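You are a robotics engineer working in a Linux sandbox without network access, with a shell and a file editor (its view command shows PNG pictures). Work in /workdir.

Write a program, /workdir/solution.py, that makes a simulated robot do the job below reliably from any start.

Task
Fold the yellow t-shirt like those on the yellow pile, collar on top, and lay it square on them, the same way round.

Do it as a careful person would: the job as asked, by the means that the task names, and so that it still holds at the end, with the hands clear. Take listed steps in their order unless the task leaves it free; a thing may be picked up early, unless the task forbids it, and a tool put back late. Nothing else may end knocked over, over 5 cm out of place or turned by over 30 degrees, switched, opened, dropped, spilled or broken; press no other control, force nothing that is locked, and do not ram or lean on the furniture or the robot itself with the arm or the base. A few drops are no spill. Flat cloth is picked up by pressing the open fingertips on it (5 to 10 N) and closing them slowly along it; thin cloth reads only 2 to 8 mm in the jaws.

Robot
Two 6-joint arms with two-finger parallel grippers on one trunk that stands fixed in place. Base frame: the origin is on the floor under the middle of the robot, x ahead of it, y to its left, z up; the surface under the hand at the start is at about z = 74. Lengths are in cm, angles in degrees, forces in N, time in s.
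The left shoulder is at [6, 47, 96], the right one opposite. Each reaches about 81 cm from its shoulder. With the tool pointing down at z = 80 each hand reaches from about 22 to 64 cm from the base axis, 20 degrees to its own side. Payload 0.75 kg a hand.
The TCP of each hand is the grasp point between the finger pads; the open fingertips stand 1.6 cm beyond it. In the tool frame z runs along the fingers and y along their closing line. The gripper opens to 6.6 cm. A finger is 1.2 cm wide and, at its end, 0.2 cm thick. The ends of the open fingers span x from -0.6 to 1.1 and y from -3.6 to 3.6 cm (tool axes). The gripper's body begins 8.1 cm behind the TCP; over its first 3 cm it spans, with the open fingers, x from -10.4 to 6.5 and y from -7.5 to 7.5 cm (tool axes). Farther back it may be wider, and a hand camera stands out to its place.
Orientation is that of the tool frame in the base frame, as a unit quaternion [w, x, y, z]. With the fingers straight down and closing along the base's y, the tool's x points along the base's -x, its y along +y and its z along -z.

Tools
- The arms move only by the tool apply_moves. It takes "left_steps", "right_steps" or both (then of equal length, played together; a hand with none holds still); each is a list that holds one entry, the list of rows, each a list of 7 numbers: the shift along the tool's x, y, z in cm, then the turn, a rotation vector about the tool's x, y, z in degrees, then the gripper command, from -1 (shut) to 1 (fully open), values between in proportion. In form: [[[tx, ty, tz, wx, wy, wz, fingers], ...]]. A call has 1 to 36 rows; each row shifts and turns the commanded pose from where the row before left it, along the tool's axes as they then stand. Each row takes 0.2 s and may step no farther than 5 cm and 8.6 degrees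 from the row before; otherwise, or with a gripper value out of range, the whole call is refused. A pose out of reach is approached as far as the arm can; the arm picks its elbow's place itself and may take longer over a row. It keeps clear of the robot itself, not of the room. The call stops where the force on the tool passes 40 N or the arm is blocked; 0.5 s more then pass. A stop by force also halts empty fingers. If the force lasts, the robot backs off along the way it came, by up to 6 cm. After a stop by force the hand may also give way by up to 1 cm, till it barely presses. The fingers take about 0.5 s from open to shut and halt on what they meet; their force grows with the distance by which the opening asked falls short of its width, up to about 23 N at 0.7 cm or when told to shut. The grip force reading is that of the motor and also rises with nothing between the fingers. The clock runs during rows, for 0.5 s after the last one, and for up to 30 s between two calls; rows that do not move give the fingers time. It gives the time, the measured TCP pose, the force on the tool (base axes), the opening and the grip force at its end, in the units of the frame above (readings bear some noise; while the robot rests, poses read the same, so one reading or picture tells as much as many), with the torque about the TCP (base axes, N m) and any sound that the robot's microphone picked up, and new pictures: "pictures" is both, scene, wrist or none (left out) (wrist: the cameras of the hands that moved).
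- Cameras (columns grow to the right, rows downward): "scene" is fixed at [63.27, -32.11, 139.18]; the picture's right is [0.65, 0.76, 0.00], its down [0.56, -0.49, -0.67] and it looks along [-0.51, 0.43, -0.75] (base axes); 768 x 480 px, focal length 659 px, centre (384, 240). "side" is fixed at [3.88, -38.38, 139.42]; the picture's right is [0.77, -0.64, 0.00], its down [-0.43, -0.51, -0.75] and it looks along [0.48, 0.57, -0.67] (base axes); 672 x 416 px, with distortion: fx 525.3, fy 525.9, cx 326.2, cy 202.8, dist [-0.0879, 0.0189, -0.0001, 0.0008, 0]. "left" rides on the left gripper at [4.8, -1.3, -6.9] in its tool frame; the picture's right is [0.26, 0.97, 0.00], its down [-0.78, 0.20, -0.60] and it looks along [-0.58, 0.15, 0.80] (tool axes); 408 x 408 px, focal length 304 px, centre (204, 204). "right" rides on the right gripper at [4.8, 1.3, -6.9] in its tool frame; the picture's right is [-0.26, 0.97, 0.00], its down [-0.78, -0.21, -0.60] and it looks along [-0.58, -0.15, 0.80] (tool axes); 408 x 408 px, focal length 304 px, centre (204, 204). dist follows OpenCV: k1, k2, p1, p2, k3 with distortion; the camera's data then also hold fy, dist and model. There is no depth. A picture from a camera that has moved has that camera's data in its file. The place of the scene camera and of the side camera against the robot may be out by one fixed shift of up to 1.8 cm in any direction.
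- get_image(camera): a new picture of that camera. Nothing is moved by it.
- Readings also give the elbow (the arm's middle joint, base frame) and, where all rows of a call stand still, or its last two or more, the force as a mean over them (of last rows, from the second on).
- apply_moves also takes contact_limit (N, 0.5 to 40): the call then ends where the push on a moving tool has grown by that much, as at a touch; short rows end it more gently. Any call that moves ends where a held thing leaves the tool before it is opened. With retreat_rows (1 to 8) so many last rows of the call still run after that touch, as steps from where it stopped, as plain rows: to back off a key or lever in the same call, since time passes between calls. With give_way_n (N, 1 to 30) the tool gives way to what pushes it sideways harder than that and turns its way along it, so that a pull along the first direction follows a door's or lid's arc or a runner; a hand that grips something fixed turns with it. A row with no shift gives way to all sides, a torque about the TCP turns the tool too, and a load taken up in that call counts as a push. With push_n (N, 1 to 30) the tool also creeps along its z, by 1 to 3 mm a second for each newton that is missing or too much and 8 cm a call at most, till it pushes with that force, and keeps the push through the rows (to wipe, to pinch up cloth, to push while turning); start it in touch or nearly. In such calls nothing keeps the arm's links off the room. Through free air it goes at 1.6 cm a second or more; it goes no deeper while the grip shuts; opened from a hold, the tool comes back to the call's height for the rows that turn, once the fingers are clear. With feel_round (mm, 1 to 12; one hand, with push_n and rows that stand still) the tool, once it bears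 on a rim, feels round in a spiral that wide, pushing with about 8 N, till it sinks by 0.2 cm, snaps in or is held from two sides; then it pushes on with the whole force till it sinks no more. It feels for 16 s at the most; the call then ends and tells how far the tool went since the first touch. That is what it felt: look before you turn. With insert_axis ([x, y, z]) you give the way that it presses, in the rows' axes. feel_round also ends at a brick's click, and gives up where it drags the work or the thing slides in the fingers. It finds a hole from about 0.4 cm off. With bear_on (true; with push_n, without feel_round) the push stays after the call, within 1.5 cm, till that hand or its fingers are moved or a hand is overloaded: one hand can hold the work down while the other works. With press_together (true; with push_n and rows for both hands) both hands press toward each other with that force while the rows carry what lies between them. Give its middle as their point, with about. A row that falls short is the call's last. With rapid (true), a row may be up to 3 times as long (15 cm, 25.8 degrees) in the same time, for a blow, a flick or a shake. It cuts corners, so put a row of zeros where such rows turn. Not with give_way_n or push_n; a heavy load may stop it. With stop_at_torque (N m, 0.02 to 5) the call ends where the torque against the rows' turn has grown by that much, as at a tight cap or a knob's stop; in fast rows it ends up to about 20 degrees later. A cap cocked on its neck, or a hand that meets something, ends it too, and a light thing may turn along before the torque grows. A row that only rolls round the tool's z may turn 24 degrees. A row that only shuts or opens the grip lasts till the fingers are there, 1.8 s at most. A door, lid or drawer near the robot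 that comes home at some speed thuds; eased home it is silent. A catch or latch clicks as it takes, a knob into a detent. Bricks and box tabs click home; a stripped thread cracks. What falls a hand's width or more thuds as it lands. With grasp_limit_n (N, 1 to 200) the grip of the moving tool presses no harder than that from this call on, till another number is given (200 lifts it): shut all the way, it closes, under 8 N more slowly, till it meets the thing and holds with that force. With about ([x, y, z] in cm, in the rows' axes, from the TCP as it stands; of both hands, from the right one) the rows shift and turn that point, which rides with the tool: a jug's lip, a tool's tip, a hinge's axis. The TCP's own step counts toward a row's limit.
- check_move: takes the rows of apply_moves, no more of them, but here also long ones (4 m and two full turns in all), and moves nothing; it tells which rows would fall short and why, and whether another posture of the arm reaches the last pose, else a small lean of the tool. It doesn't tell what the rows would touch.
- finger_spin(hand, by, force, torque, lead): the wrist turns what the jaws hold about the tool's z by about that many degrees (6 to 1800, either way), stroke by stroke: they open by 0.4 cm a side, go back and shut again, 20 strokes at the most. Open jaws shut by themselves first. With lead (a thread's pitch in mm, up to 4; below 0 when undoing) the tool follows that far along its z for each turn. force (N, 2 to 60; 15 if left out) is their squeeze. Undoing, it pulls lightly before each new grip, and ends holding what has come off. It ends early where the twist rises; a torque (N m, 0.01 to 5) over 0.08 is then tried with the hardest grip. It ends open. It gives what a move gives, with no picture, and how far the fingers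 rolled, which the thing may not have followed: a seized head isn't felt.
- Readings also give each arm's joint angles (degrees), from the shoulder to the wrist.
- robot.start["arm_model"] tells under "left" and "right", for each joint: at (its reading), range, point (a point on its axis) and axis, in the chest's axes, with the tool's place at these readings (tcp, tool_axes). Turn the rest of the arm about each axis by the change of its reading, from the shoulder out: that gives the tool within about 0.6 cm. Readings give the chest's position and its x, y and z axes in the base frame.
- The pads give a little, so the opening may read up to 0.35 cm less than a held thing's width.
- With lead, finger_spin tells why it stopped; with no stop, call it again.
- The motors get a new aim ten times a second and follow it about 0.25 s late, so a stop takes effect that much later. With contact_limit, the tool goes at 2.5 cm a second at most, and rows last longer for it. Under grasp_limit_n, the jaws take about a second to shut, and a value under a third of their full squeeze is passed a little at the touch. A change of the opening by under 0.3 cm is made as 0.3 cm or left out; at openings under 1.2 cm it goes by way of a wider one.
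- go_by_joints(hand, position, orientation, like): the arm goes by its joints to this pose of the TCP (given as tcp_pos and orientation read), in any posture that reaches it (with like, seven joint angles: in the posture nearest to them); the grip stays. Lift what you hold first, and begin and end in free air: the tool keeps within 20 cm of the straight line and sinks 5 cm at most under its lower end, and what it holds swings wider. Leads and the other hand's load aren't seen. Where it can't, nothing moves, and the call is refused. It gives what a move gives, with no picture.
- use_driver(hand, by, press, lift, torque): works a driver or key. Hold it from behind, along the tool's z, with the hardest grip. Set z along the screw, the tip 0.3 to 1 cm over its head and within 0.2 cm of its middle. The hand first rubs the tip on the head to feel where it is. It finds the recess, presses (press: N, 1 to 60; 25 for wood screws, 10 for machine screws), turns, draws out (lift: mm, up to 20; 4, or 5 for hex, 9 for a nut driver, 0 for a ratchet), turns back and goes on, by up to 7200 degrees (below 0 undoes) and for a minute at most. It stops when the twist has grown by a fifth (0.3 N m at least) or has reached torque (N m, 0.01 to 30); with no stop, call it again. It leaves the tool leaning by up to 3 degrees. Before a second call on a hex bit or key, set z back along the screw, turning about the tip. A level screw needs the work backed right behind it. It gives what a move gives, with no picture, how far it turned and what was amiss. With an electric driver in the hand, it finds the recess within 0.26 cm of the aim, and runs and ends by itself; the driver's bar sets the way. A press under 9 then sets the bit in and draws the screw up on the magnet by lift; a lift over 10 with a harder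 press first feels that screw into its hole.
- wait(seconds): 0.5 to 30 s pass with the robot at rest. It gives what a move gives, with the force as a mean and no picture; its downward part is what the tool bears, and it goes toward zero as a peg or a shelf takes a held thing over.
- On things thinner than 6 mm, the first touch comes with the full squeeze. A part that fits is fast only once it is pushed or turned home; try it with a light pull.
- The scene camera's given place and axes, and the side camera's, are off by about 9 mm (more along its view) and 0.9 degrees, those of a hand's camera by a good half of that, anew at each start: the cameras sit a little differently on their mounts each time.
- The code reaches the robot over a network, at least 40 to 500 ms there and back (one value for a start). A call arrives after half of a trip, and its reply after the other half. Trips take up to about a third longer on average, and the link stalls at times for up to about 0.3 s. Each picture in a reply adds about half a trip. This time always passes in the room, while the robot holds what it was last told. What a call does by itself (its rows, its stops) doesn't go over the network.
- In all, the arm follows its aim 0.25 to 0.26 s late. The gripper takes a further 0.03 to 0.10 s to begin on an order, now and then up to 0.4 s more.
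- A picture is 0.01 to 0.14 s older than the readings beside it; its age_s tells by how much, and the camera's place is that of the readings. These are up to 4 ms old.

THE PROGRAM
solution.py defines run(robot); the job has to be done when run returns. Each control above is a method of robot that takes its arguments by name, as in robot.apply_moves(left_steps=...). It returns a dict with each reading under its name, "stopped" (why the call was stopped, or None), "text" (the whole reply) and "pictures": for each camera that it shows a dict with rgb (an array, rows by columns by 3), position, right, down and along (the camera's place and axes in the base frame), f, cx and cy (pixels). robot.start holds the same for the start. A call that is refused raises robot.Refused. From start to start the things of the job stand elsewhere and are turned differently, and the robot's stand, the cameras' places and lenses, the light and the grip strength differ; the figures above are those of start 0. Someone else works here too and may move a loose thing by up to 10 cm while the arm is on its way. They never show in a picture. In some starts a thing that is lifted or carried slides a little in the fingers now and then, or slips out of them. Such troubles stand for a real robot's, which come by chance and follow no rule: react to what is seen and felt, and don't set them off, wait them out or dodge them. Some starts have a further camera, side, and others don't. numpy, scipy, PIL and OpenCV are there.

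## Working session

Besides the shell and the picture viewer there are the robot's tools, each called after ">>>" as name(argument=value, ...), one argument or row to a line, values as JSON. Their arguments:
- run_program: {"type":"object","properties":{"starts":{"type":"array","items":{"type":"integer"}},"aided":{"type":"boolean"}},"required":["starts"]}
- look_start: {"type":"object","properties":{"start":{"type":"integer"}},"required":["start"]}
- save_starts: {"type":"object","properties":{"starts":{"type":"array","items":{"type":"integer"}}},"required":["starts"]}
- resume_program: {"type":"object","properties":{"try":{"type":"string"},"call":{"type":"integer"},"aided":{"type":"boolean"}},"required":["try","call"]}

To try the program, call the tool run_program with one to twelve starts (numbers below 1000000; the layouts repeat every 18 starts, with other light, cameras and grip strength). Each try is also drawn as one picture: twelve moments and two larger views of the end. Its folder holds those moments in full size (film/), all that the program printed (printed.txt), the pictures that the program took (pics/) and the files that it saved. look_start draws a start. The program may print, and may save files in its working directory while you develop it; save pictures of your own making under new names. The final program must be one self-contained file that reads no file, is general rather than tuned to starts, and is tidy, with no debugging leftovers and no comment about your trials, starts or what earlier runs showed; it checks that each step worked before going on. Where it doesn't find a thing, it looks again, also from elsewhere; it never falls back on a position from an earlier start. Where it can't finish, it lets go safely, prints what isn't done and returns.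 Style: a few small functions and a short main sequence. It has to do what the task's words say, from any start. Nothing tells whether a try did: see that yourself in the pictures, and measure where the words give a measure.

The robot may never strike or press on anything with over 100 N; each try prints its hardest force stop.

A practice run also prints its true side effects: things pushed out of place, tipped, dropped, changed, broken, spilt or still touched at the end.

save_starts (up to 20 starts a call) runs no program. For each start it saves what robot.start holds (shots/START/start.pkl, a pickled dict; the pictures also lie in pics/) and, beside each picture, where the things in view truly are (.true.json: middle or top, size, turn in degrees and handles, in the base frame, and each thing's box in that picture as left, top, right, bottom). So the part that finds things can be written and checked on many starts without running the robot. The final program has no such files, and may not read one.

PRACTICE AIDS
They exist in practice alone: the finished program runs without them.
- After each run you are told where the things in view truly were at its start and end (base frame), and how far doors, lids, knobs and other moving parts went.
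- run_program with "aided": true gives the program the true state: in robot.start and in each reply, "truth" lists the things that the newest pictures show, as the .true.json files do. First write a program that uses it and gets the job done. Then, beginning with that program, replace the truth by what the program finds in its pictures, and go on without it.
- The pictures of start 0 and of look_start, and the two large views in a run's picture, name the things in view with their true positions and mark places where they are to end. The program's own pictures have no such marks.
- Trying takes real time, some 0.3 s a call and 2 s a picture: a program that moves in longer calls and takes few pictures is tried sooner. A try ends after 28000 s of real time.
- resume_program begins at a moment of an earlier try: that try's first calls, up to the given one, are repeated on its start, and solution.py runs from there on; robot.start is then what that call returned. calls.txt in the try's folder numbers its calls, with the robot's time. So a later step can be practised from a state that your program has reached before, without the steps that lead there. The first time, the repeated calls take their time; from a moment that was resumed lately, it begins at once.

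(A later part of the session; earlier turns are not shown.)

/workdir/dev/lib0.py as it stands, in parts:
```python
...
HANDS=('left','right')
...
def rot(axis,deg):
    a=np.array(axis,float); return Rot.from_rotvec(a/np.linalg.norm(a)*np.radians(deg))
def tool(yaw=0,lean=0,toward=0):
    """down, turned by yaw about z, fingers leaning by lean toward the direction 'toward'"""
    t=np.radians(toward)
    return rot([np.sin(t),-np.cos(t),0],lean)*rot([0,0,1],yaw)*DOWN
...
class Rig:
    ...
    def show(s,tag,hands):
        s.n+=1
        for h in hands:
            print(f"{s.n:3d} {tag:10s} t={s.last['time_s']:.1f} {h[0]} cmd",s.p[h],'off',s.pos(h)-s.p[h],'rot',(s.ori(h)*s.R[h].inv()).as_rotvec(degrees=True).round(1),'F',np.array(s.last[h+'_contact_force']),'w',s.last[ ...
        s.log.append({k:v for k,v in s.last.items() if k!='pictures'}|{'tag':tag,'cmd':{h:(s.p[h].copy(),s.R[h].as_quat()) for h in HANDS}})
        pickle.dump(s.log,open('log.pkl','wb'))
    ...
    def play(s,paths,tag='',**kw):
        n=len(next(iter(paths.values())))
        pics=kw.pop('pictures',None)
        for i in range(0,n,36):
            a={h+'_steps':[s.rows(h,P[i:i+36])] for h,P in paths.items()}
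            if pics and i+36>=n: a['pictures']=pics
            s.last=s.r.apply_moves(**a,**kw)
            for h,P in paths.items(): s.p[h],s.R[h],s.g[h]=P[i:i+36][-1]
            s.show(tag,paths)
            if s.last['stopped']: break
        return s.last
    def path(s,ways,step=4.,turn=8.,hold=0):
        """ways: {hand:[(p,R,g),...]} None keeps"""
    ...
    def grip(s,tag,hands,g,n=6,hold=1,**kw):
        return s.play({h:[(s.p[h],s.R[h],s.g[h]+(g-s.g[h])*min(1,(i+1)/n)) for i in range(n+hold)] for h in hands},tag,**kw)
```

View /workdir/runs/003_start15/film.png

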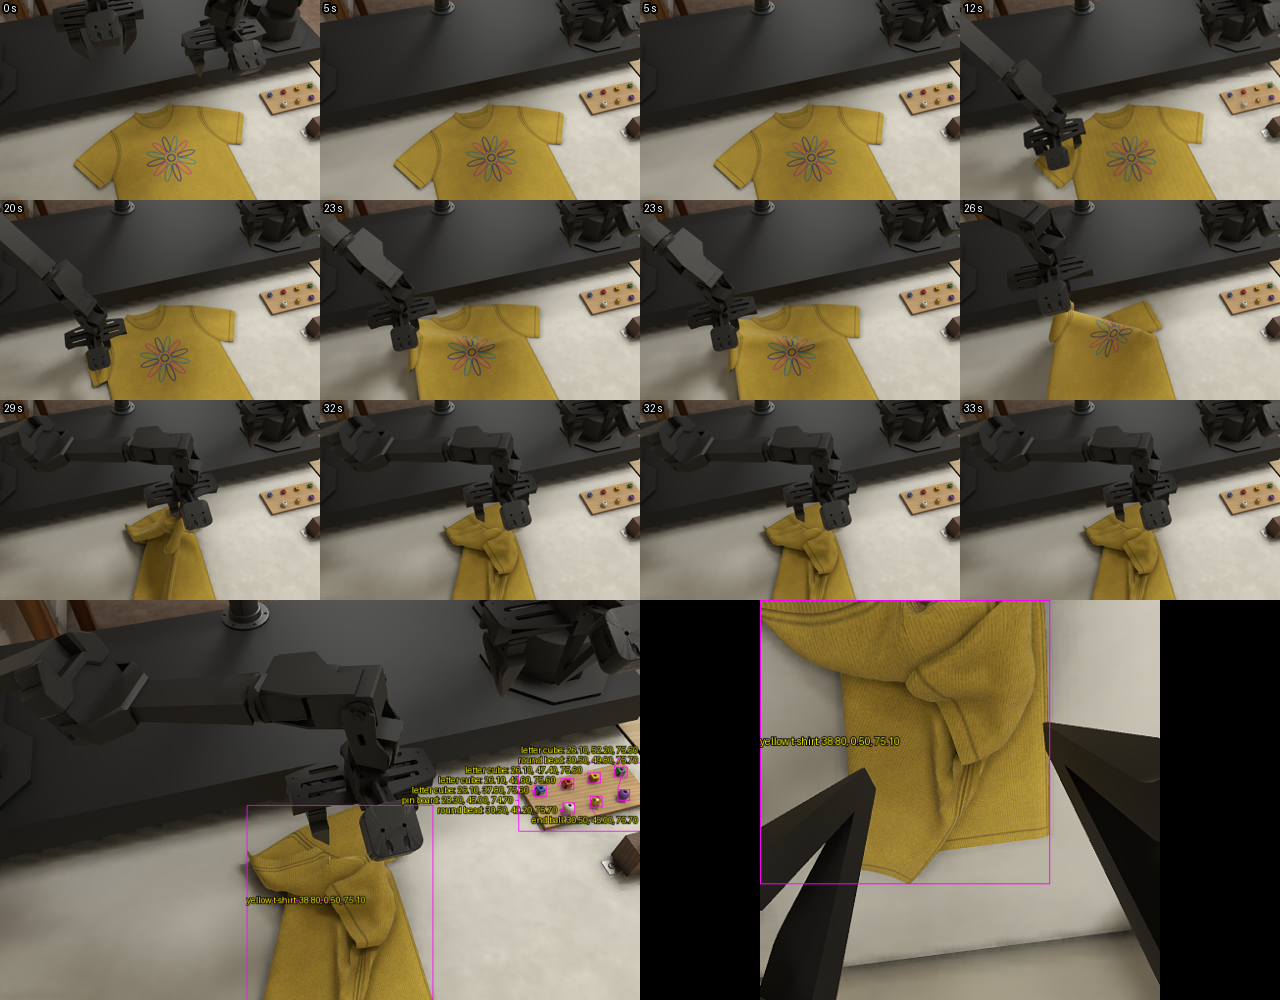

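```bash
cd /workdir; cat > dev/m.py <<'E'
import sys,cv2,numpy as np,os
# usage: m.py out height ncols files...
out,H,nc=sys.argv[1],int(sys.argv[2]),int(sys.argv[3]); ims=[]
for f in sys.argv[4:]:
    im=cv2.imread(f)
    if im is None: continue
    im=cv2.resize(im,(int(im.shape[1]*H/im.shape[0]),H),interpolation=cv2.INTER_AREA if H<im.shape[0] else cv2.INTER_CUBIC)
    cv2.putText(im,os.path.basename(f)[:-4],(3,14),0,.5,(0,0,255),1); ims.append(im)
rows=[np.hstack(ims[i:i+nc]) for i in range(0,len(ims),nc)]; W=max(r.shape[1] for r in rows)
cv2.imwrite(out,np.vstack([np.pad(r,((0,0),(0,W-r.shape[1]),(0,0))) for r in rows]))
E
cd runs/003_start15/pics; python3 /workdir/dev/m.py /workdir/dev/v.png 380 4 003_right.png 003_left.png 004_right.png 007_right.png 008_right.png 009_right.png 010_right.png 011_right.png; python3 /workdir/dev/m.py /workdir/dev/w.png 400 2 009_scene.png 010_scene.png; cat 003_right.json
```

```text
{"position": [39.26, -40.95, 106.27], "right": [0.2257, 0.9673, -0.1153], "down": [0.9695, -0.2116, 0.1234], "along": [0.095, -0.1397, -0.9856], "f": 303.6, "cx": 204.0, "cy": 204.0, "age_s": 0.053}
```

View /workdir/dev/v.png

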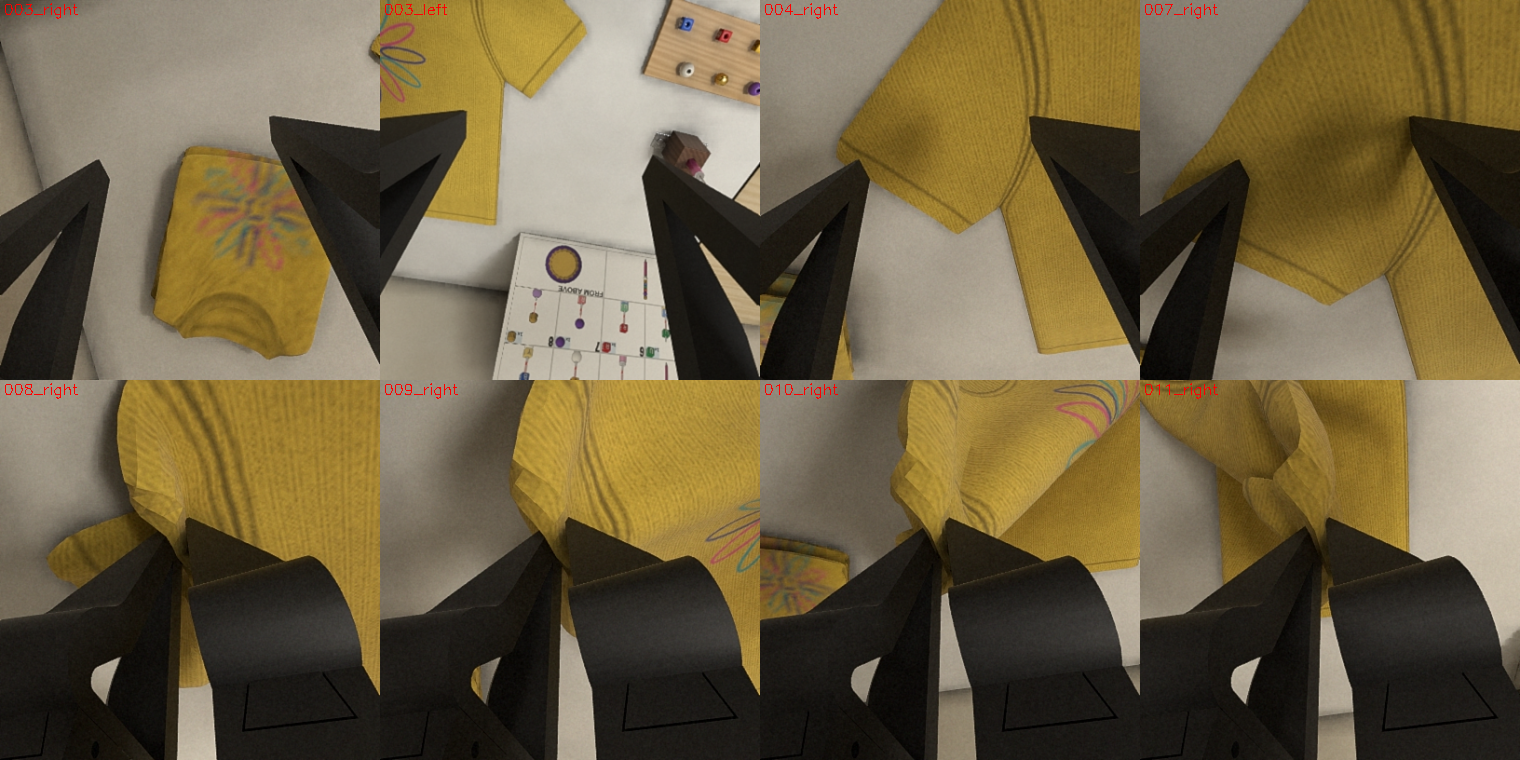

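View /workdir/dev/w.png

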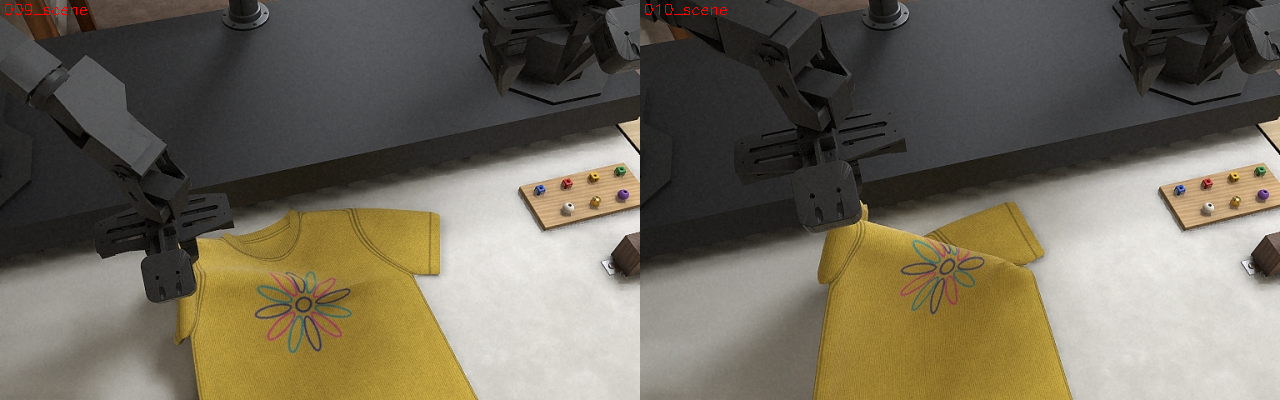

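```bash
cd /workdir; which gcc g++ cc clang tcc rustc go; python3 -m pip list 2>/dev/null | head -40; python3 - <<'E'
import pickle
L=pickle.load(open('/workdir/runs/003_start15/log.pkl','rb'))
for i in (6,9,11):
    print(i+1,[l for l in L[i]['text'].split('\n') if not l.startswith(('left_','right_','chest'))]); 
print(L[9].keys())
E
```

```text
7 ['time_s: 20.1', "right joints allow a turn about the tool's z of: [120.0, -220.0]"]
10 ['time_s: 28.8', 'right hand out of reach, approached as far as the arm can: row 10 (row 10: the arm is stretched; short by 1.0 cm and 0.0 degrees)', "right joints allow a turn about the tool's z of: [110.0, -230.0]"]
12 ['time_s: 32.2', 'right hand out of reach, approached as far as the arm can: row 1 (row 1: the arm is stretched; short by 2.9 cm and 0.0 degrees)', "right joints allow a turn about the tool's z of: [110.0, -230.0]"]
dict_keys(['stopped', 'text', 'time_s', 'left_tcp_pos', 'left_orientation', 'left_contact_force', 'left_moment', 'left_grip_width', 'left_finger_force', 'left_joint angles', 'left_elbow', 'right_tcp_pos', 'right_orientation', 'right_contact_force', 'right_moment', 'right_grip_width', 'right_finger_force', 'right_joint angles', 'right_elbow', 'right hand out of reach, approached as far as the arm can', "right joints allow a turn about the tool's z of", 'chest position', 'chest axes', 'truth', 'tag', 'cmd'])which: no gcc in (/usr/local/sbin:/usr/local/bin:/usr/sbin:/usr/bin:/sbin:/bin)
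which: no g++ in (/usr/local/sbin:/usr/local/bin:/usr/sbin:/usr/bin:/sbin:/bin)
which: no cc in (/usr/local/sbin:/usr/local/bin:/usr/sbin:/usr/bin:/sbin:/bin)
which: no clang in (/usr/local/sbin:/usr/local/bin:/usr/sbin:/usr/bin:/sbin:/bin)
which: no tcc in (/usr/local/sbin:/usr/local/bin:/usr/sbin:/usr/bin:/sbin:/bin)
which: no rustc in (/usr/local/sbin:/usr/local/bin:/usr/sbin:/usr/bin:/sbin:/bin)
which: no go in (/usr/local/sbin:/usr/local/bin:/usr/sbin:/usr/bin:/sbin:/bin)
```

```bash
cd /workdir; cat > dev/lib1.py <<'E'
TIP=1.6
SH={'left':np.array([6,47,96.]),'right':np.array([6,-47,96.])}
def tcp(tip,R): return np.array(tip,float)-R.apply([0,0,TIP])
def at(x,y,z,R,g=None): return (tcp([x,y,z],R),R,g)
def stretch(h,p,R): return np.linalg.norm(p-R.apply([0,0,20.])-SH[h])
def fit(h,tip,yaw,limit=58.,side=True,lean0=0.):
    """least lean of the tool that reaches; with side=False only about the closing line"""
    d=np.array(tip[:2])-SH[h][:2]; toward=np.degrees(np.arctan2(d[1],d[0]))
    if not side: toward=yaw if np.cos(np.radians(toward-yaw))>0 else yaw+180
    for l in np.arange(lean0,70,1.):
        R=tool(yaw,l,toward)
        if stretch(h,tcp(tip,R),R)<=limit: return R
    raise ValueError(f'reach {h} {tip}')
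def notes(rep): return [l for l in rep['text'].split('\n') if not l.startswith(('left_','right_','chest','time_s','right joints','left joints'))]
def shirt(rep):
    for t in rep.get('truth',[]):
        if 'neck' in t: return t
def frame(t):
    N=np.array(t['neck'][:2]); c=np.array(t['own_corners'])[:,:2]; u=(c[0]+c[1])/2-N; u/=np.linalg.norm(u)
    return lambda a,b: N+a*u+b*np.array([-u[1],u[0]]), np.degrees(np.arctan2(u[1],u[0]))
def snap(r,tag=''):
    for c in ('scene','side'):
        try: rep=r.r.get_image(camera=c)
        except Exception as e: print(e); continue
    t=shirt(rep)
    if t: print('   truth',tag,{k:t[k] for k in('own_corners','neck','top_z','lies_open')})
E
python3 - <<'E'
import re
s=open('/workdir/dev/lib0.py').read()
s=s.replace("s.last['stopped'] or '')","notes(s.last) or '')")
s=s.replace("            s.last=s.r.apply_moves(**a,**kw)\n","            m={h:max(stretch(h,p,R) for p,R,g in P[i:i+36]) for h,P in paths.items()}\n            if max(m.values())>60: print('STRETCH',tag,m)\n            s.last=s.r.apply_moves(**a,**kw)\n")
s=s.replace("f\"{s.n:3d} {tag:10s} t={s.last['time_s']:.1f} {h[0]} cmd\"","f\"{s.n:3d} {tag:8s} t={s.last['time_s']:.1f} w={time.time()-s.t0:.0f} {h[0]} cmd\"")
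open('/workdir/dev/lib0.py','w').write(s)
E
cat > dev/e2.py <<'E'
def pinch(r,spots,depth=1.0,g=1.0):
    """spots {hand:(xy,R)}"""
    r.go('above',hold=1,pictures='wrist',**{h:[at(*xy,82,R,g),at(*xy,77,R)] for h,(xy,R) in spots.items()})
    r.go('down',step=.8,hold=2,**{h:[at(*xy,74.3-depth,R)] for h,(xy,R) in spots.items()})
    r.grip('pinch',list(spots),-1,n=8,hold=2,pictures='wrist')
def run(robot):
    r=Rig(robot); S,a=frame(shirt(robot.start))
    key=round(robot.start['pictures']['scene']['position'][0],1)
    print('wall',time.time(),key)
    mode={66.5:'rotfold',-10.4:'under',-4.5:'over',65.9:'spin'}[key]
    if mode=='under':
        A,B=S(5,-9.45),S(37,-9.45)
        RA,RB=tool(a,10,a),tool(a,35,a)
        pinch(r,{'left':(A,RA),'right':(B,RB)})
        def W(dy,z,tilt=0): return dict(left=[at(A[0]-.3,A[1]+dy,z,rot([1,0,0],tilt*.5)*RA)],right=[at(B[0]+.3,B[1]+dy,z,rot([1,0,0],tilt)*RB)])
        r.go('lift',step=2,hold=1,pictures='wrist',**W(2,84,10)); snap(r)
        r.go('lift',step=2,hold=1,pictures='wrist',**W(6,90,30)); snap(r)
        r.go('lower',step=2,hold=1,pictures='wrist',**W(2,81,30)); snap(r)
        r.go('lower',step=1.5,hold=1,pictures='wrist',**W(-1,77.5,20)); snap(r)
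        r.grip('open',HANDS,0.3,n=3); snap(r)
        r.go('up',step=2,**W(-1,86,20))
    if mode=='over':
        A,B=S(8,-17),S(39,-14)
        RA,RB=fit('left',[*A,74.3],a+45,side=False),tool(a,30,a)
        A=S(7,-14); RA=fit('left',[*A,74.3],a-30,limit=59,side=False)
        pinch(r,{'left':(A,RA),'right':(B,RB)})
        def W(dy,z,tilt=0): return dict(left=[at(A[0]-.3,A[1]+dy,z,rot([1,0,0],tilt*.3)*RA)],right=[at(B[0]+.3,B[1]+dy,z,rot([1,0,0],tilt)*RB)])
        r.go('lift',step=2,hold=1,pictures='wrist',**W(4,82,15)); snap(r)
        r.go('lower',step=2,hold=1,pictures='wrist',**W(10,77.5,35)); snap(r)
        r.grip('open',HANDS,0.3,n=3); snap(r)
        r.go('up',step=2,**W(10,86,35))
    if mode=='spin':
        A,B=S(6,0),S(34,-5)
        RA,RB=tool(a+45),tool(a+45,25,a+45)
        r.go('above',hold=1,left=[at(*A,82,RA),at(*A,77,RA)],right=[at(*B,82,RB),at(*B,77,RB)])
        r.go('down',step=.8,hold=2,left=[at(*A,73.8,RA)],right=[at(*B,73.8,RB)])
        C=S(20,0); C2=np.array([45,3.]); L=[];Rr=[]
        for t in np.linspace(0,1,13)[1:]:
            Q=rot([0,0,1],-93*t); c=C+(C2-C)*t
            a_=c+Q.apply([*(A-C),0])[:2]; b_=c+Q.apply([*(B-C),0])[:2]
            L.append(at(*a_,73.8,Q*RA)); Rr.append(at(*b_,73.8,Q*tool(a+45,25*(1-t),a+45)))
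        r.go('spin',step=1.5,hold=1,left=L[:6],right=Rr[:6],pictures='wrist'); snap(r)
        r.go('spin',step=1.5,hold=1,left=L[6:],right=Rr[6:],pictures='wrist'); snap(r)
        r.go('up',left=[(r.p['left']+[0,0,10],)],right=[(r.p['right']+[0,0,10],)])
    if mode=='rotfold':
        A,B=S(5,-9.45),S(37,-9.45)
        RA,RB=tool(a,10,a),tool(a,35,a)
        pinch(r,{'left':(A,RA),'right':(B,RB)})
        C=(A+B)/2
        def W(c,z,turn,la,lb,tilt):
            Q=rot([0,0,1],turn); a_=np.array(c)+Q.apply([*(A-C),0])[:2]*1.01; b_=np.array(c)+Q.apply([*(B-C),0])[:2]*1.01
            T=Q*rot([0,0,1],a)*rot([1,0,0],tilt)*rot([0,0,1],-a)
            return at(*a_,z,T*tool(a,la,a)),at(*b_,z,T*tool(a,lb,a))
        def go(tag,ws,**kw):
            ws=[W(*w) for w in ws]; r.go(tag,left=[w[0] for w in ws],right=[w[1] for w in ws],hold=1,pictures='wrist',**kw); snap(r)
        go('lift',[(C+[0,2],86,0,10,35,10),(C+[0,6],97,0,15,35,30)],step=2.5)
        go('turn',[((45,0),100,-23,15,20,30),((45,0),100,-46,15,0,30),((46,0),100,-70,15,-10,30),((48,1),100,-93,15,-15,30)],step=2.5)
        go('lower',[((36,1),88,-93,10,-10,30),((30,1),82,-93,5,-5,30)],step=2)
        go('lower',[((26,1),77.5,-93,0,0,20)],step=1.5)
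        r.grip('open',HANDS,0.3,n=3); snap(r)
        r.go('up',left=[(r.p['left']+[0,0,10],)],right=[(r.p['right']+[0,0,10],)])
    r.go('away',left=[([32,22,104],tool(0,-15,0),1)],right=[([32,-22,104],tool(0,-15,0),1)],hold=1,pictures='wrist'); snap(r,'end')
    print('wall',time.time())
E
cat > dev/fake.py <<'E'
import pickle,json,glob,sys,numpy as np,importlib.util,os,copy
from scipy.spatial.transform import Rotation as Rot
class Fake:
    class Refused(Exception): pass
    def __init__(s,n):
        s.start=pickle.load(open(f'/workdir/shots/{n}/start.pkl','rb'))
        s.start['truth']=json.load(open(f'/workdir/shots/{n}/pics/000_scene.true.json'))['things']
        s.st=dict(s.start)
    def apply_moves(s,left_steps=None,right_steps=None,**kw):
        d=dict(s.st)
        for h,rows in(('left',left_steps),('right',right_steps)):
            if not rows: continue
            q=d[h+'_orientation']; R=Rot.from_quat([*q[1:],q[0]]); p=np.array(d[h+'_tcp_pos'])
            assert len(rows[0])<=36
            for r in rows[0]:
                assert np.linalg.norm(r[:3])<=5 and np.linalg.norm(r[3:6])<=8.6 and abs(r[6])<=1,r
                p=p+R.apply(r[:3]); R=R*Rot.from_rotvec(r[3:6],degrees=True)
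            q=R.as_quat(); d[h+'_orientation']=[q[3],*q[:3]]; d[h+'_tcp_pos']=list(p); n=len(rows[0])
        d['time_s']+=n*.2+.5; s.st=d; return d
    def get_image(s,camera): return s.st
if __name__=='__main__':
    sp=importlib.util.spec_from_file_location('s','/workdir/solution.py'); m=importlib.util.module_from_spec(sp); sp.loader.exec_module(m)
    os.chdir('/tmp')
    for n in sys.argv[1:]: m.run(Fake(int(n)))
E
cat dev/lib0.py dev/lib1.py dev/e2.py > solution.py; python3 dev/fake.py 15 9 14 8 | grep -E 'STRETCH|away|Error'
```

```text
STRETCH lift {'left': np.float64(64.88032009363734), 'right': np.float64(57.62423848568617)}
STRETCH turn {'left': np.float64(62.72435049170214), 'right': np.float64(59.750816562571146)}
 10 away     t=24.6 w=0 l cmd [ 32.  22. 104.] off [0. 0. 0.] rot [0. 0. 0.] F [0.5 0.5 0.1] w 6.6 0.1 
 10 away     t=24.6 w=0 r cmd [ 32. -22. 104.] off [0. 0. 0.] rot [-0.  0.  0.] F [ 0.7 -0.3 -0.4] w 6.6 0.1 
STRETCH lower {'left': np.float64(61.57386240762569), 'right': np.float64(54.977487788001994)}
STRETCH lower {'left': np.float64(62.52166219634176), 'right': np.float64(52.36942581762215)}
STRETCH open {'left': np.float64(62.52166219634176), 'right': np.float64(52.31811700677253)}
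STRETCH up {'left': np.float64(63.42130988145858), 'right': np.float64(52.66743243924056)}
STRETCH away {'left': np.float64(60.868074494883004), 'right': np.float64(51.5907766052894)}
 10 away     t=19.2 w=0 l cmd [ 32.  22. 104.] off [0. 0. 0.] rot [0. 0. 0.] F [ 0.3 -0.5 -0.3] w 6.6 0.0 
 10 away     t=19.2 w=0 r cmd [ 32. -22. 104.] off [0. 0. 0.] rot [-0.  0. -0.] F [ 0.5 -0.4 -0.3] w 6.6 0.0 
Traceback (most recent call last):
  File "/workdir/dev/fake.py", line 24, in <module>
    for n in sys.argv[1:]: m.run(Fake(int(n)))
                           ~~~~~^^^^^^^^^^^^^^
  File "/workdir/solution.py", line 115, in run
    RA,RB=fit('left',[*A,74.3],a+45,side=False),tool(a,30,a)
          ~~~^^^^^^^^^^^^^^^^^^^^^^^^^^^^^^^^^^
  File "/workdir/solution.py", line 78, in fit
    raise ValueError(f'reach {h} {tip}')
ValueError: reach left [np.float64(30.269425095490902), np.float64(-15.663009946126222), 74.3]
```

```bash
cd /workdir; python3 - <<'E'
s=open('/workdir/dev/e2.py').read()
i=s.index("    if mode=='over':"); j=s.index("    if mode=='spin':")
s=s[:i]+s[j:]
s=s.replace("    if mode=='spin':","    if mode in('spin','over'):")
s=s.replace("rot([1,0,0],tilt*.5)*RA","rot([1,0,0],tilt*0)*RA")
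s=s.replace("""    if mode=='rotfold':""","""        rep=robot.get_image(camera='scene'); S,a=frame(shirt(rep))
        if abs(a+90)>30: return
        v=-9.45 if mode=='spin' else -14.5
        A,B=S(5 if mode=='spin' else 8,v if mode=='spin' else -17),S(39,v); R0=tool(a)
        pinch(r,{'left':(A,R0),'right':(B,R0)})
        def W(dx,z,tilt=0,k=1):
            T=rot([0,1,0],-tilt)*R0
            return dict(left=[at(A[0]+dx*k,A[1]+.3,z,T)],right=[at(B[0]+dx,B[1]-.3,z,T)])
        if mode=='spin':
            r.go('lift',step=2,hold=1,pictures='wrist',**W(2,84,10)); snap(r)
            r.go('lift',step=2,hold=1,pictures='wrist',**W(6,90,40)); snap(r)
            r.go('lower',step=2,hold=1,pictures='wrist',**W(2,81,40)); snap(r)
            r.go('lower',step=1.5,hold=1,pictures='wrist',**W(0,77,35)); snap(r)
        else:
            r.go('lift',step=2,hold=1,pictures='wrist',**W(4,82,15,1.5)); snap(r)
            r.go('lower',step=2,hold=1,pictures='wrist',**W(10,77.5,0,1.5)); snap(r)
        r.grip('open',HANDS,0.3,n=3); snap(r)
        r.go('up',left=[(r.p['left']+[0,0,10],)],right=[(r.p['right']+[0,0,10],)])
    if mode=='rotfold':""")
s=s.replace("go('lift',[(C+[0,2],86,0,10,35,10),(C+[0,6],97,0,15,35,30)],step=2.5)","go('lift',[(C+[0,3],86,0,10,35,0),(C+[0,8],97,-8,15,35,0)],step=2.5)")
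s=s.replace("go('turn',[((45,0),100,-23,15,20,30),((45,0),100,-46,15,0,30),","go('turn',[((44,0),100,-25,15,20,10),((44,0),100,-48,15,0,25),")
open('/workdir/dev/e2.py','w').write(s)
E
cat dev/lib0.py dev/lib1.py dev/e2.py > solution.py; python3 dev/fake.py 15 9 14 8 | grep -E 'STRETCH|away|Error'
```

```text
STRETCH lift {'left': np.float64(57.580617078785956), 'right': np.float64(65.0570214060923)}
STRETCH turn {'left': np.float64(51.8083827379688), 'right': np.float64(65.02217687903908)}
 10 away     t=24.8 w=0 l cmd [ 32.  22. 104.] off [0. 0. 0.] rot [-0.  0. -0.] F [0.5 0.5 0.1] w 6.6 0.1 
 10 away     t=24.8 w=0 r cmd [ 32. -22. 104.] off [0. 0. 0.] rot [0. 0. 0.] F [ 0.7 -0.3 -0.4] w 6.6 0.1 
 10 away     t=19.2 w=0 l cmd [ 32.  22. 104.] off [0. 0. 0.] rot [-0.  0.  0.] F [ 0.3 -0.5 -0.3] w 6.6 0.0 
 10 away     t=19.2 w=0 r cmd [ 32. -22. 104.] off [ 0. -0.  0.] rot [ 0. -0. -0.] F [ 0.5 -0.4 -0.3] w 6.6 0.0 
```

```bash
cd /workdir; python3 - <<'E'
s=open('/workdir/dev/e2.py').read()
s=s.replace("go('lift',[(C+[0,3],86,0,10,35,0),(C+[0,8],97,-8,15,35,0)],step=2.5)","go('lift',[(C+[0,1],86,-5,10,35,0),(C+[0,4],97,-20,15,35,10)],step=2.5)")
s=s.replace("go('turn',[((44,0),100,-25,15,20,10),((44,0),100,-48,15,0,25),","go('turn',[((44,-1),100,-35,15,20,20),((44,0),100,-50,15,0,28),")
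open('/workdir/dev/e2.py','w').write(s)
E
cat dev/lib0.py dev/lib1.py dev/e2.py > solution.py; python3 dev/fake.py 15 9 14 8 | grep -E 'STRETCH|Error'
```

```text
(no output)
```

>>> run_program(
  starts=[15,9,14,8],
  aided=true,
)

```text
start 15: the program ran to its end; ended at 39 s after 22 calls; force stops 0; side effects: none; picture: runs/004_start15/film.png
truly, at the start (base frame, cm): yellow t-shirt middle [41.7, 2.0, 74.2], its own corners (two of the hem, then the upper outer ends) [[65.7, -13.4, 74.2], [63.9, 19.8, 74.2], [28.9, 26.6, 74.3], [31.5, -23.8, 74.3]], the middle of its top edge [21.4, 0.9, 74.2], 100% lying open; letter cube middle [26.1, 37.8, 75.6], turned -86.0 degrees; round bead middle [30.5, 40.2, 75.7], turned -74.0 degrees; letter cube middle [26.1, 42.6, 75.6], turned -90.0 degrees; end ball middle [30.5, 45.0, 75.7], turned -90.0 degrees; pin board middle [28.3, 45.0, 74.7], turned -90.0 degrees; letter cube middle [26.1, 47.4, 75.6], turned -94.0 degrees
truly, at the end (base frame, cm): yellow t-shirt middle [35.8, 2.3, 75.2], its own corners (two of the hem, then the upper outer ends) [[32.5, -19.2, 74.2], [49.1, -8.8, 74.3], [43.4, 13.6, 74.1], [33.1, 11.0, 74.1]], the middle of its top edge [33.5, 21.3, 74.2], 51% lying open; beadable pen middle [40.8, 45.0, 83.0], turned -90.0 degrees; letter cube middle [26.1, 37.8, 75.6], turned -86.0 degrees; round bead middle [30.5, 40.2, 75.7], turned -74.0 degrees; letter cube middle [26.1, 42.6, 75.6], turned -90.0 degrees; end ball middle [30.5, 45.0, 75.7], turned -90.0 degrees; folded yellow t-shirt middle [51.7, -41.6, 77.1], turned -113.0 degrees; pin board middle [28.3, 45.0, 74.7], turned -90.0 degrees; folded yellow t-shirt middle [51.2, -41.9, 75.0], turned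 -115.0 degrees; letter cube middle [26.1, 47.4, 75.6], turned -94.0 degrees; round bead middle [30.5, 49.8, 75.7], turned -82.0 degrees; letter cube middle [26.1, 52.2, 75.6], turned -98.0 degrees
] rot [-0.5  1.   0.3] F [5.1 3.7 0.1] w 0.39 19.9 
   truth  {'own_corners': [[49.1, -16.7, 91.9], [53.2, -10.2, 77.0], [43.4, 13.6, 74.1], [45.7, 14.0, 88.1]], 'neck': [47.5, 21.5, 93.3], 'top_z': 101.9, 'lies_open': 0.18}
  6 lower    t=27.0 w=191 l cmd [29.19 17.3  83.38] off [ 3.81 -0.18  4.15] rot [-3.6 -0.6 -1.1] F [ 0.7 -0.4  1.1] w 0.45 23.0 ['right hand out of reach, approached as far as the arm can: row 11 (row 11: joint 6 at its end (1 is at the shoulder); short by 1.7 cm and 1.0 degrees)']
  6 lower    t=27.0 w=191 r cmd [ 29.21 -15.3   83.38] off [4.98 0.08 5.25] rot [4.1 0.  1.9] F [-0.8  0.6  1.7] w 0.39 20.1 ['right hand out of reach, approached as far as the arm can: row 11 (row 11: joint 6 at its end (1 is at the shoulder); short by 1.7 cm and 1.0 degrees)']
   truth  {'own_corners': [[35.6, -16.5, 79.8], [49.9, -9.8, 74.3], [43.4, 13.6, 74.1], [33.5, 12.5, 74.3]], 'neck': [36.5, 21.2, 80.1], 'top_z': 89.4, 'lies_open': 0.38}
  7 lower    t=29.8 w=212 l cmd [25.44 17.16 79.  ] off [3.65 0.02 3.82] rot [-3.  -0.5 -1.3] F [-0.9  1.5  0.1] w 0.45 22.9 
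  7 lower    t=29.8 w=212 r cmd [ 25.46 -15.16  79.  ] off [4.85 0.06 5.05] rot [ 3.5 -0.   2.2] F [-1.7 -1.9  0.6] w 0.39 19.9 
   truth  {'own_corners': [[31.4, -17.3, 75.4], [49.2, -9.1, 74.3], [43.4, 13.6, 74.1], [33.1, 11.1, 74.1]], 'neck': [34.2, 21.4, 76.6], 'top_z': 84.7, 'lies_open': 0.47}
  8 open     t=32.6 w=234 l cmd [25.44 17.16 79.  ] off [3.66 0.   3.83] rot [-3.  -0.5 -1.3] F [-1.2  1.4  1. ] w 4.24 0.0 
  8 open     t=32.6 w=234 r cmd [ 25.46 -15.16  79.  ] off [4.83 0.03 5.06] rot [3.4 0.1 2.1] F [-0.6 -0.8  1.4] w 4.27 0.1 
   truth  {'own_corners': [[32.5, -19.2, 74.2], [49.1, -8.8, 74.3], [43.4, 13.6, 74.1], [33.1, 11.0, 74.1]], 'neck': [33.5, 21.3, 74.2], 'top_z': 78.4, 'lies_open': 0.51}
  9 up       t=34.7 w=239 l cmd [25.44 17.16 89.  ] off [3.45 0.31 2.68] rot [-1.7  0.3 -1.6] F [-0.6 -0.2 -1.3] w 4.24 0.1 
  9 up       t=34.7 w=239 r cmd [ 25.46 -15.16  89.  ] off [ 4.55 -0.59  4.06] rot [2.5 0.5 2.1] F [-0.1 -0.3 -1.7] w 4.27 0.1 
 10 away     t=38.1 w=244 l cmd [ 32.  22. 104.] off [3.65 1.   3.57] rot [-2.9 -0.1 -1.7] F [-1.9  1.5 -2.4] w 6.43 0.1 
 10 away     t=38.1 w=244 r cmd [ 32. -22. 104.] off [ 5.11 -1.36  4.52] rot [3.7 0.4 1.9] F [-3.6 -2.1 -2.3] w 6.57 0.0 
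   truth end {'own_corners': [[32.5, -19.2, 74.2], [49.1, -8.8, 74.3], [43.4, 13.6, 74.1], [33.1, 11.0, 74.1]], 'neck': [33.5, 21.3, 74.2], 'top_z': 78.4, 'lies_open': 0.51}
wall 1798311705.417628

start 9: the program ran to its end; ended at 30 s after 22 calls; force stops 0; side effects: none; picture: runs/004_start9/film.png
truly, at the start (base frame, cm): yellow t-shirt middle [41.7, 2.0, 74.2], its own corners (two of the hem, then the upper outer ends) [[65.7, -13.5, 74.2], [63.9, 19.8, 74.2], [28.9, 26.6, 74.3], [31.5, -23.8, 74.3]], the middle of its top edge [21.4, 0.9, 74.2], 100% lying open; letter cube middle [26.1, 37.8, 75.6], turned -86.0 degrees; round bead middle [30.5, 40.2, 75.7], turned -74.0 degrees; beadable pen middle [40.8, 45.0, 83.0], turned -90.0 degrees; letter cube middle [26.1, 42.6, 75.6], turned -90.0 degrees; end ball middle [30.5, 45.0, 75.7], turned -90.0 degrees; folded yellow t-shirt middle [44.9, -42.2, 77.1], turned -114.0 degrees; pin board middle [28.3, 45.0, 74.7], turned -90.0 degrees; folded yellow t-shirt middle [44.3, -42.4, 75.0], turned -117.0 degrees; letter cube middle [26.1, 47.4, 75.6], turned -94.0 degrees; round bead middle [30.5, 49.8, 75.7], turned -82.0 degrees; letter cube middle [26.1, 52.2, 75.6], turned -98.0 degrees
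truly, at the end (base frame, cm): yellow t-shirt middle [41.8, 0.0, 74.6], its own corners (two of the hem, then the upper outer ends) [[64.9, -12.0, 74.1], [63.3, 15.3, 74.4], [28.1, 21.3, 74.3], [32.4, -5.7, 74.1]], the middle of its top edge [22.2, -4.7, 74.2], 79% lying open; letter cube middle [26.1, 37.8, 75.6], turned -86.0 degrees; round bead middle [30.5, 40.2, 75.7], turned -74.0 degrees; beadable pen middle [40.8, 45.0, 83.0], turned -90.0 degrees; letter cube middle [26.1, 42.6, 75.6], turned -90.0 degrees; folded yellow t-shirt middle [44.9, -42.2, 77.1], turned -114.0 degrees; end ball middle [30.5, 45.0, 75.7], turned -90.0 degrees; folded yellow t-shirt middle [44.3, -42.4, 75.0], turned -117.0 degrees; pin board middle [28.3, 45.0, 74.7], turned -90.0 degrees; letter cube middle [26.1, 47.4, 75.6], turned -94.0 degrees; round bead middle [30.5, 49.8, 75.7], turned -82.0 degrees; letter cube middle [26.1, 52.2, 75.6], turned -98.0 degrees
2.9, 74.2], [32.3, -16.6, 74.1]], 'neck': [21.4, -1.9, 77.6], 'top_z': 84.3, 'lies_open': 0.78}
  5 lift     t=15.1 w=90 l cmd [26.31 -2.29 91.58] off [ 0.31 -0.01 -1.11] rot [ 1.4 -0.4  0. ] F [ 2.5 -6.  -1.1] w 0.33 24.1 
  5 lift     t=15.1 w=90 r cmd [58.22 -1.32 91.11] off [-0.31  0.21 -1.87] rot [-1.6  1.   0.3] F [ 5.6  6.2 -2.4] w 0.39 32.8 
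   truth  {'own_corners': [[65.1, -4.3, 87.2], [63.4, 15.6, 74.5], [28.2, 21.8, 74.3], [32.4, -5.8, 74.5]], 'neck': [21.6, -0.1, 82.3], 'top_z': 89.6, 'lies_open': 0.58}
  6 lower    t=18.0 w=113 l cmd [26.31 -6.29 82.58] off [ 0.51  0.33 -0.01] rot [ 0.4 -0.4  0.3] F [-0.4  1.6  0.8] w 0.33 24.5 
  6 lower    t=18.0 w=113 r cmd [58.22 -5.32 82.11] off [-0.15  0.51  0.59] rot [-0.  -0.4  0.4] F [0.3 0.7 1.3] w 0.39 33.5 
   truth  {'own_corners': [[65.5, -8.2, 80.7], [63.3, 15.3, 74.4], [28.1, 21.4, 74.3], [32.4, -5.7, 74.1]], 'neck': [22.0, -4.6, 74.5], 'top_z': 83.1, 'lies_open': 0.66}
  7 lower    t=20.7 w=138 l cmd [26.31 -9.29 79.08] off [ 0.56  0.22 -0.05] rot [ 0.3 -0.7  0.2] F [-1.6  7.5  0.9] w 0.33 24.2 
  7 lower    t=20.7 w=138 r cmd [58.22 -8.11 78.72] off [0.07 0.48 0.7 ] rot [ 0.5 -0.4  0.2] F [-0.2  1.6  1.7] w 0.39 33.2 
   truth  {'own_corners': [[65.3, -11.0, 76.9], [63.3, 15.3, 74.4], [28.1, 21.4, 74.3], [32.4, -5.7, 74.1]], 'neck': [22.1, -4.6, 74.2], 'top_z': 79.7, 'lies_open': 0.74}
  8 open     t=23.4 w=158 l cmd [26.31 -9.29 79.08] off [ 0.24  0.04 -0.08] rot [ 0.4 -0.7  0.2] F [-1.5  6.9  0.8] w 4.23 0.0 
  8 open     t=23.4 w=158 r cmd [58.22 -8.11 78.72] off [0.06 0.17 0.47] rot [ 0.3 -0.1 -0.2] F [-0.3 -0.6  1.1] w 4.29 0.0 
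   truth  {'own_corners': [[64.9, -12.0, 74.1], [63.3, 15.3, 74.4], [28.1, 21.3, 74.3], [32.4, -5.7, 74.1]], 'neck': [22.2, -4.7, 74.2], 'top_z': 78.2, 'lies_open': 0.79}
  9 up       t=26.0 w=175 l cmd [26.31 -9.29 87.58] off [ 0.2   0.28 -2.01] rot [ 2.3 -0.4  0.3] F [ 0.1 -0.6 -2.1] w 4.23 0.3 
  9 up       t=26.0 w=175 r cmd [58.22 -8.11 87.22] off [-0.39 -0.16 -1.88] rot [-0.9  1.5 -0.3] F [ 0.5  0.6 -3.6] w 4.29 0.0 
 10 away     t=28.7 w=179 l cmd [ 32.  22. 104.] off [ 0.29 -0.1  -0.46] rot [ 0.  -0.1  0.3] F [ 2.4 -2.1  0.6] w 6.39 0.1 
 10 away     t=28.7 w=179 r cmd [ 32. -22. 104.] off [ 0.34  0.06 -0.32] rot [-0.2 -0.1  0.1] F [ 3.1  3.3 -0.1] w 6.6 0.1 
   truth end {'own_corners': [[64.9, -12.0, 74.1], [63.3, 15.3, 74.4], [28.1, 21.3, 74.3], [32.4, -5.7, 74.1]], 'neck': [22.2, -4.7, 74.2], 'top_z': 78.1, 'lies_open': 0.79}
wall 1798311641.7417738

start 14: the program ran to its end; ended at 37 s after 26 calls; force stops 0; side effects: none; picture: runs/004_start14/film.png
truly, at the start (base frame, cm): yellow t-shirt middle [41.7, 2.0, 74.2], its own corners (two of the hem, then the upper outer ends) [[65.7, -13.5, 74.2], [63.9, 19.8, 74.2], [28.9, 26.6, 74.3], [31.5, -23.8, 74.3]], the middle of its top edge [21.4, 0.9, 74.2], 100% lying open; letter cube middle [26.1, 37.8, 75.6], turned -86.0 degrees; round bead middle [30.5, 40.2, 75.7], turned -74.0 degrees; beadable pen middle [40.8, 45.0, 83.0], turned -90.0 degrees; letter cube middle [26.1, 42.6, 75.6], turned -90.0 degrees; end ball middle [30.5, 45.0, 75.7], turned -90.0 degrees; pin board middle [28.3, 45.0, 74.7], turned -90.0 degrees; letter cube middle [26.1, 47.4, 75.6], turned -94.0 degrees; round bead middle [30.5, 49.8, 75.7], turned -82.0 degrees; letter cube middle [26.1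, 52.2, 75.6], turned -98.0 degrees; folded yellow t-shirt middle [37.1, -38.7, 77.1], turned -88.0 degrees
truly, at the end (base frame, cm): yellow t-shirt middle [46.9, 2.9, 74.6], its own corners (two of the hem, then the upper outer ends) [[41.6, -20.3, 76.3], [60.4, -19.4, 74.2], [66.9, 15.9, 74.2], [37.7, 15.1, 75.5]], the middle of its top edge [41.1, 22.4, 74.2], 69% lying open; folded yellow t-shirt middle [37.1, -38.7, 77.1], turned -88.0 degrees; letter cube middle [26.1, 37.8, 75.6], turned -86.0 degrees; round bead middle [30.5, 40.2, 75.7], turned -74.0 degrees; folded yellow t-shirt middle [37.0, -39.5, 75.0], turned -91.0 degrees; beadable pen middle [40.8, 45.0, 83.0], turned -90.0 degrees; letter cube middle [26.1, 42.6, 75.6], turned -90.0 degrees; end ball middle [30.5, 45.0, 75.7], turned -90.0 degrees; pin board middle [28.3, 45.0, 74.7], turned -90.0 degrees; letter cube middle [26.1, 47.4, 75.6], turned -94.0 degrees; round bead middle [30.5, 49.8, 75.7], turned -82.0 degrees; letter cube middle [26.1, 52.2, 75.6], turned -98.0 degrees
   t=19.4 w=93 l cmd [27.58 14.16 74.9 ] off [ 0.34 -0.41  1.11] rot [-0.8 -0.7 -0.5] F [-2.7  4.8 20. ] w 6.61 0.1 
  7 down     t=19.4 w=93 r cmd [ 31.81 -16.65  74.9 ] off [0.27 0.48 0.8 ] rot [ 1.1 -0.5 -0.2] F [-0.8 -1.8  9.3] w 6.57 0.1 
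  8 pinch    t=23.7 w=129 l cmd [27.58 14.16 74.9 ] off [ 0.4  -0.68  1.05] rot [-1.3 -0.8 -0.3] F [-2.3  2.9 13.7] w 0.34 33.0 
  8 pinch    t=23.7 w=129 r cmd [ 31.81 -16.65  74.9 ] off [0.41 0.53 0.79] rot [ 1.2 -0.7 -0.1] F [ 0.3 -0.1 10.2] w 0.38 23.1 
  9 lift     t=25.9 w=150 l cmd [33.16 14.46 83.55] off [-0.31  0.17 -0.75] rot [ 0.9  0.5 -0.3] F [ 0.9 -0.9 -3.1] w 0.34 33.0 
  9 lift     t=25.9 w=150 r cmd [ 35.4  -16.95  83.55] off [-0.03  0.3  -0.46] rot [ 0.2  0.3 -0.1] F [ 1.3  3.9 -2.4] w 0.34 23.1 
   truth  {'own_corners': [[32.8, -19.2, 80.9], [60.4, -19.4, 74.2], [66.9, 15.8, 74.2], [32.4, 15.1, 75.2]], 'neck': [41.2, 22.6, 74.2], 'top_z': 83.6, 'lies_open': 0.8}
 10 lower    t=28.7 w=174 l cmd [42.58 14.46 79.1 ] off [-0.16 -0.04  0.34] rot [-0.3 -0.2 -0.2] F [-4.8  2.2  1.4] w 0.34 32.9 
 10 lower    t=28.7 w=174 r cmd [ 41.81 -16.95  79.1 ] off [-0.18  0.28  0.37] rot [ 0.7 -0.1  0. ] F [-3.8 -1.6  1. ] w 0.34 22.9 
   truth  {'own_corners': [[38.8, -19.4, 78.0], [60.4, -19.4, 74.2], [66.9, 15.9, 74.2], [37.8, 15.3, 75.4]], 'neck': [41.1, 22.4, 74.2], 'top_z': 80.1, 'lies_open': 0.69}
 11 open     t=30.9 w=191 l cmd [42.58 14.46 79.1 ] off [-0.09  0.03  0.33] rot [-0.3 -0.2 -0.2] F [-2.6  1.7  0.9] w 4.29 0.1 
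 11 open     t=30.9 w=191 r cmd [ 41.81 -16.95  79.1 ] off [-0.09  0.21  0.27] rot [0.4 0.1 0. ] F [ 0.1 -0.9  1.3] w 4.26 0.1 
   truth  {'own_corners': [[41.6, -20.3, 76.3], [60.4, -19.4, 74.2], [66.9, 15.9, 74.2], [37.7, 15.1, 75.5]], 'neck': [41.1, 22.4, 74.2], 'top_z': 77.3, 'lies_open': 0.69}
 12 up       t=32.7 w=195 l cmd [42.58 14.46 89.1 ] off [-0.1   0.14 -1.2 ] rot [ 0.7  1.1 -0.1] F [ 0.2 -1.2 -2.6] w 4.29 0.2 
 12 up       t=32.7 w=195 r cmd [ 41.81 -16.95  89.1 ] off [-0.34 -0.09 -1.11] rot [-0.4  1.   0.1] F [ 1.6  0.3 -2.9] w 4.26 0.0 
 13 away     t=35.8 w=198 l cmd [ 32.  22. 104.] off [ 0.34 -0.05 -0.44] rot [-0.   0.1 -0.3] F [ 3.2 -2.9  1.1] w 6.57 0.0 
 13 away     t=35.8 w=198 r cmd [ 32. -22. 104.] off [ 0.1  0.  -0.7] rot [-0.1  0.9 -0.2] F [ 0.7  0.1 -1.9] w 6.38 0.1 
   truth end {'own_corners': [[41.6, -20.3, 76.3], [60.4, -19.4, 74.2], [66.9, 15.9, 74.2], [37.7, 15.1, 75.5]], 'neck': [41.1, 22.4, 74.2], 'top_z': 77.3, 'lies_open': 0.69}
wall 1798311660.1177928

start 8: the program ran to its end; ended at 44 s after 32 calls; force stops 0; side effects: none; picture: runs/004_start8/film.png
truly, at the start (base frame, cm): yellow t-shirt middle [41.7, 2.0, 74.2], its own corners (two of the hem, then the upper outer ends) [[65.7, -13.5, 74.2], [63.9, 19.8, 74.2], [28.9, 26.6, 74.3], [31.5, -23.8, 74.3]], the middle of its top edge [21.4, 0.9, 74.2], 100% lying open; letter cube middle [26.1, 37.8, 75.6], turned -86.0 degrees; round bead middle [30.5, 40.2, 75.7], turned -74.0 degrees; letter cube middle [26.1, 42.6, 75.6], turned -90.0 degrees
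truly, at the end (base frame, cm): yellow t-shirt middle [44.9, 3.1, 75.0], its own corners (two of the hem, then the upper outer ends) [[39.2, -18.9, 74.2], [57.1, -19.3, 75.2], [63.5, 16.0, 74.3], [39.8, 11.6, 74.1]], the middle of its top edge [37.7, 21.9, 74.2], 60% lying open; beadable pen middle [40.8, 45.0, 83.0], turned -90.0 degrees; letter cube middle [26.1, 37.8, 75.6], turned -86.0 degrees; round bead middle [30.5, 40.2, 75.7], turned -74.0 degrees; folded yellow t-shirt middle [39.8, -42.4, 77.1], turned -120.0 degrees; letter cube middle [26.1, 42.6, 75.6], turned -90.0 degrees; end ball middle [30.5, 45.0, 75.7], turned -90.0 degrees; folded yellow t-shirt middle [39.1, -42.6, 75.0], turned -122.0 degrees; pin board middle [28.3, 45.0, 74.7], turned -90.0 degrees; letter cube middle [26.1, 47.4, 75.6], turned -94.0 degrees
3  0.2] F [ 2.5  4.3 -1.1] w 0.31 19.5 
   truth  {'own_corners': [[42.1, -20.5, 84.6], [57.3, -19.1, 75.2], [63.9, 16.1, 74.4], [40.8, 14.1, 76.3]], 'neck': [42.3, 22.3, 82.5], 'top_z': 91.2, 'lies_open': 0.52}
 11 lower    t=33.9 w=230 l cmd [36.52 17.05 82.23] off [ 3.29 -0.21  7.64] rot [-0.7 -0.1  0.2] F [ 1.1 -1.1  1.4] w 0.44 21.0 ['right hand out of reach, approached as far as the arm can: row 1 (row 1: joint 6 at its end (1 is at the shoulder); short by 2.0 cm and 0.0 degrees)']
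 11 lower    t=33.9 w=230 r cmd [ 37.79 -17.53  82.23] off [3.96 0.24 8.49] rot [-0.   1.2  0.2] F [ 1.8  5.1 -1.7] w 0.31 19.8 ['right hand out of reach, approached as far as the arm can: row 1 (row 1: joint 6 at its end (1 is at the shoulder); short by 2.0 cm and 0.0 degrees)']
   truth  {'own_corners': [[41.6, -20.3, 84.5], [57.3, -19.2, 75.1], [63.6, 16.0, 74.4], [40.3, 13.7, 75.5]], 'neck': [41.7, 22.2, 81.6], 'top_z': 91.2, 'lies_open': 0.53}
 12 lower    t=35.9 w=247 l cmd [34.63 17.05 78.31] off [ 3.3  -0.24  7.74] rot [-0.6 -0.3  0.1] F [-0.2 -0.2  0. ] w 0.44 21.5 
 12 lower    t=35.9 w=247 r cmd [ 35.9  -17.53  78.31] off [4.25 0.22 9.56] rot [ 0.6  0.1 -0.2] F [0.3 1.2 1.2] w 0.31 19.4 
   truth  {'own_corners': [[39.8, -20.2, 81.5], [57.3, -19.2, 75.1], [63.5, 16.0, 74.4], [39.9, 11.7, 74.1]], 'neck': [39.7, 22.1, 77.9], 'top_z': 88.2, 'lies_open': 0.58}
 13 open     t=38.4 w=263 l cmd [34.63 17.05 78.31] off [ 3.26 -0.23  7.63] rot [-0.6 -0.1  0.2] F [-1.4  0.4  1.2] w 4.32 0.2 
 13 open     t=38.4 w=263 r cmd [ 35.9  -17.53  78.31] off [4.08 0.13 9.35] rot [ 0.5  0.5 -0.1] F [-1.  -1.3  0.8] w 4.32 0.0 
   truth  {'own_corners': [[39.2, -18.9, 74.2], [57.1, -19.3, 75.2], [63.5, 16.0, 74.3], [39.8, 11.6, 74.1]], 'neck': [37.7, 21.9, 74.2], 'top_z': 78.5, 'lies_open': 0.6}
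 14 up       t=40.0 w=266 l cmd [34.63 17.05 88.31] off [3.05 0.13 6.51] rot [ 0.9  0.6 -0.1] F [-0.2 -0.8 -2. ] w 4.32 0.1 
 14 up       t=40.0 w=266 r cmd [ 35.9  -17.53  88.31] off [ 3.75 -0.3   8.3 ] rot [-0.6  1.3  0.3] F [ 0.1  1.2 -2.2] w 4.32 0.2 
 15 away     t=43.5 w=270 l cmd [ 32.  22. 104.] off [2.97 0.27 7.24] rot [-0.4  0.1 -0.1] F [-3.8  2.3 -2.7] w 6.43 0.1 
 15 away     t=43.5 w=270 r cmd [ 32. -22. 104.] off [ 4.26 -0.1   9.19] rot [ 0.1  0.6 -0. ] F [-4.  -3.5 -2.9] w 6.6 0.0 
   truth end {'own_corners': [[39.2, -18.9, 74.2], [57.1, -19.3, 75.2], [63.5, 16.0, 74.3], [39.8, 11.6, 74.1]], 'neck': [37.7, 21.9, 74.2], 'top_z': 78.5, 'lies_open': 0.6}
wall 1798311731.0697613
```

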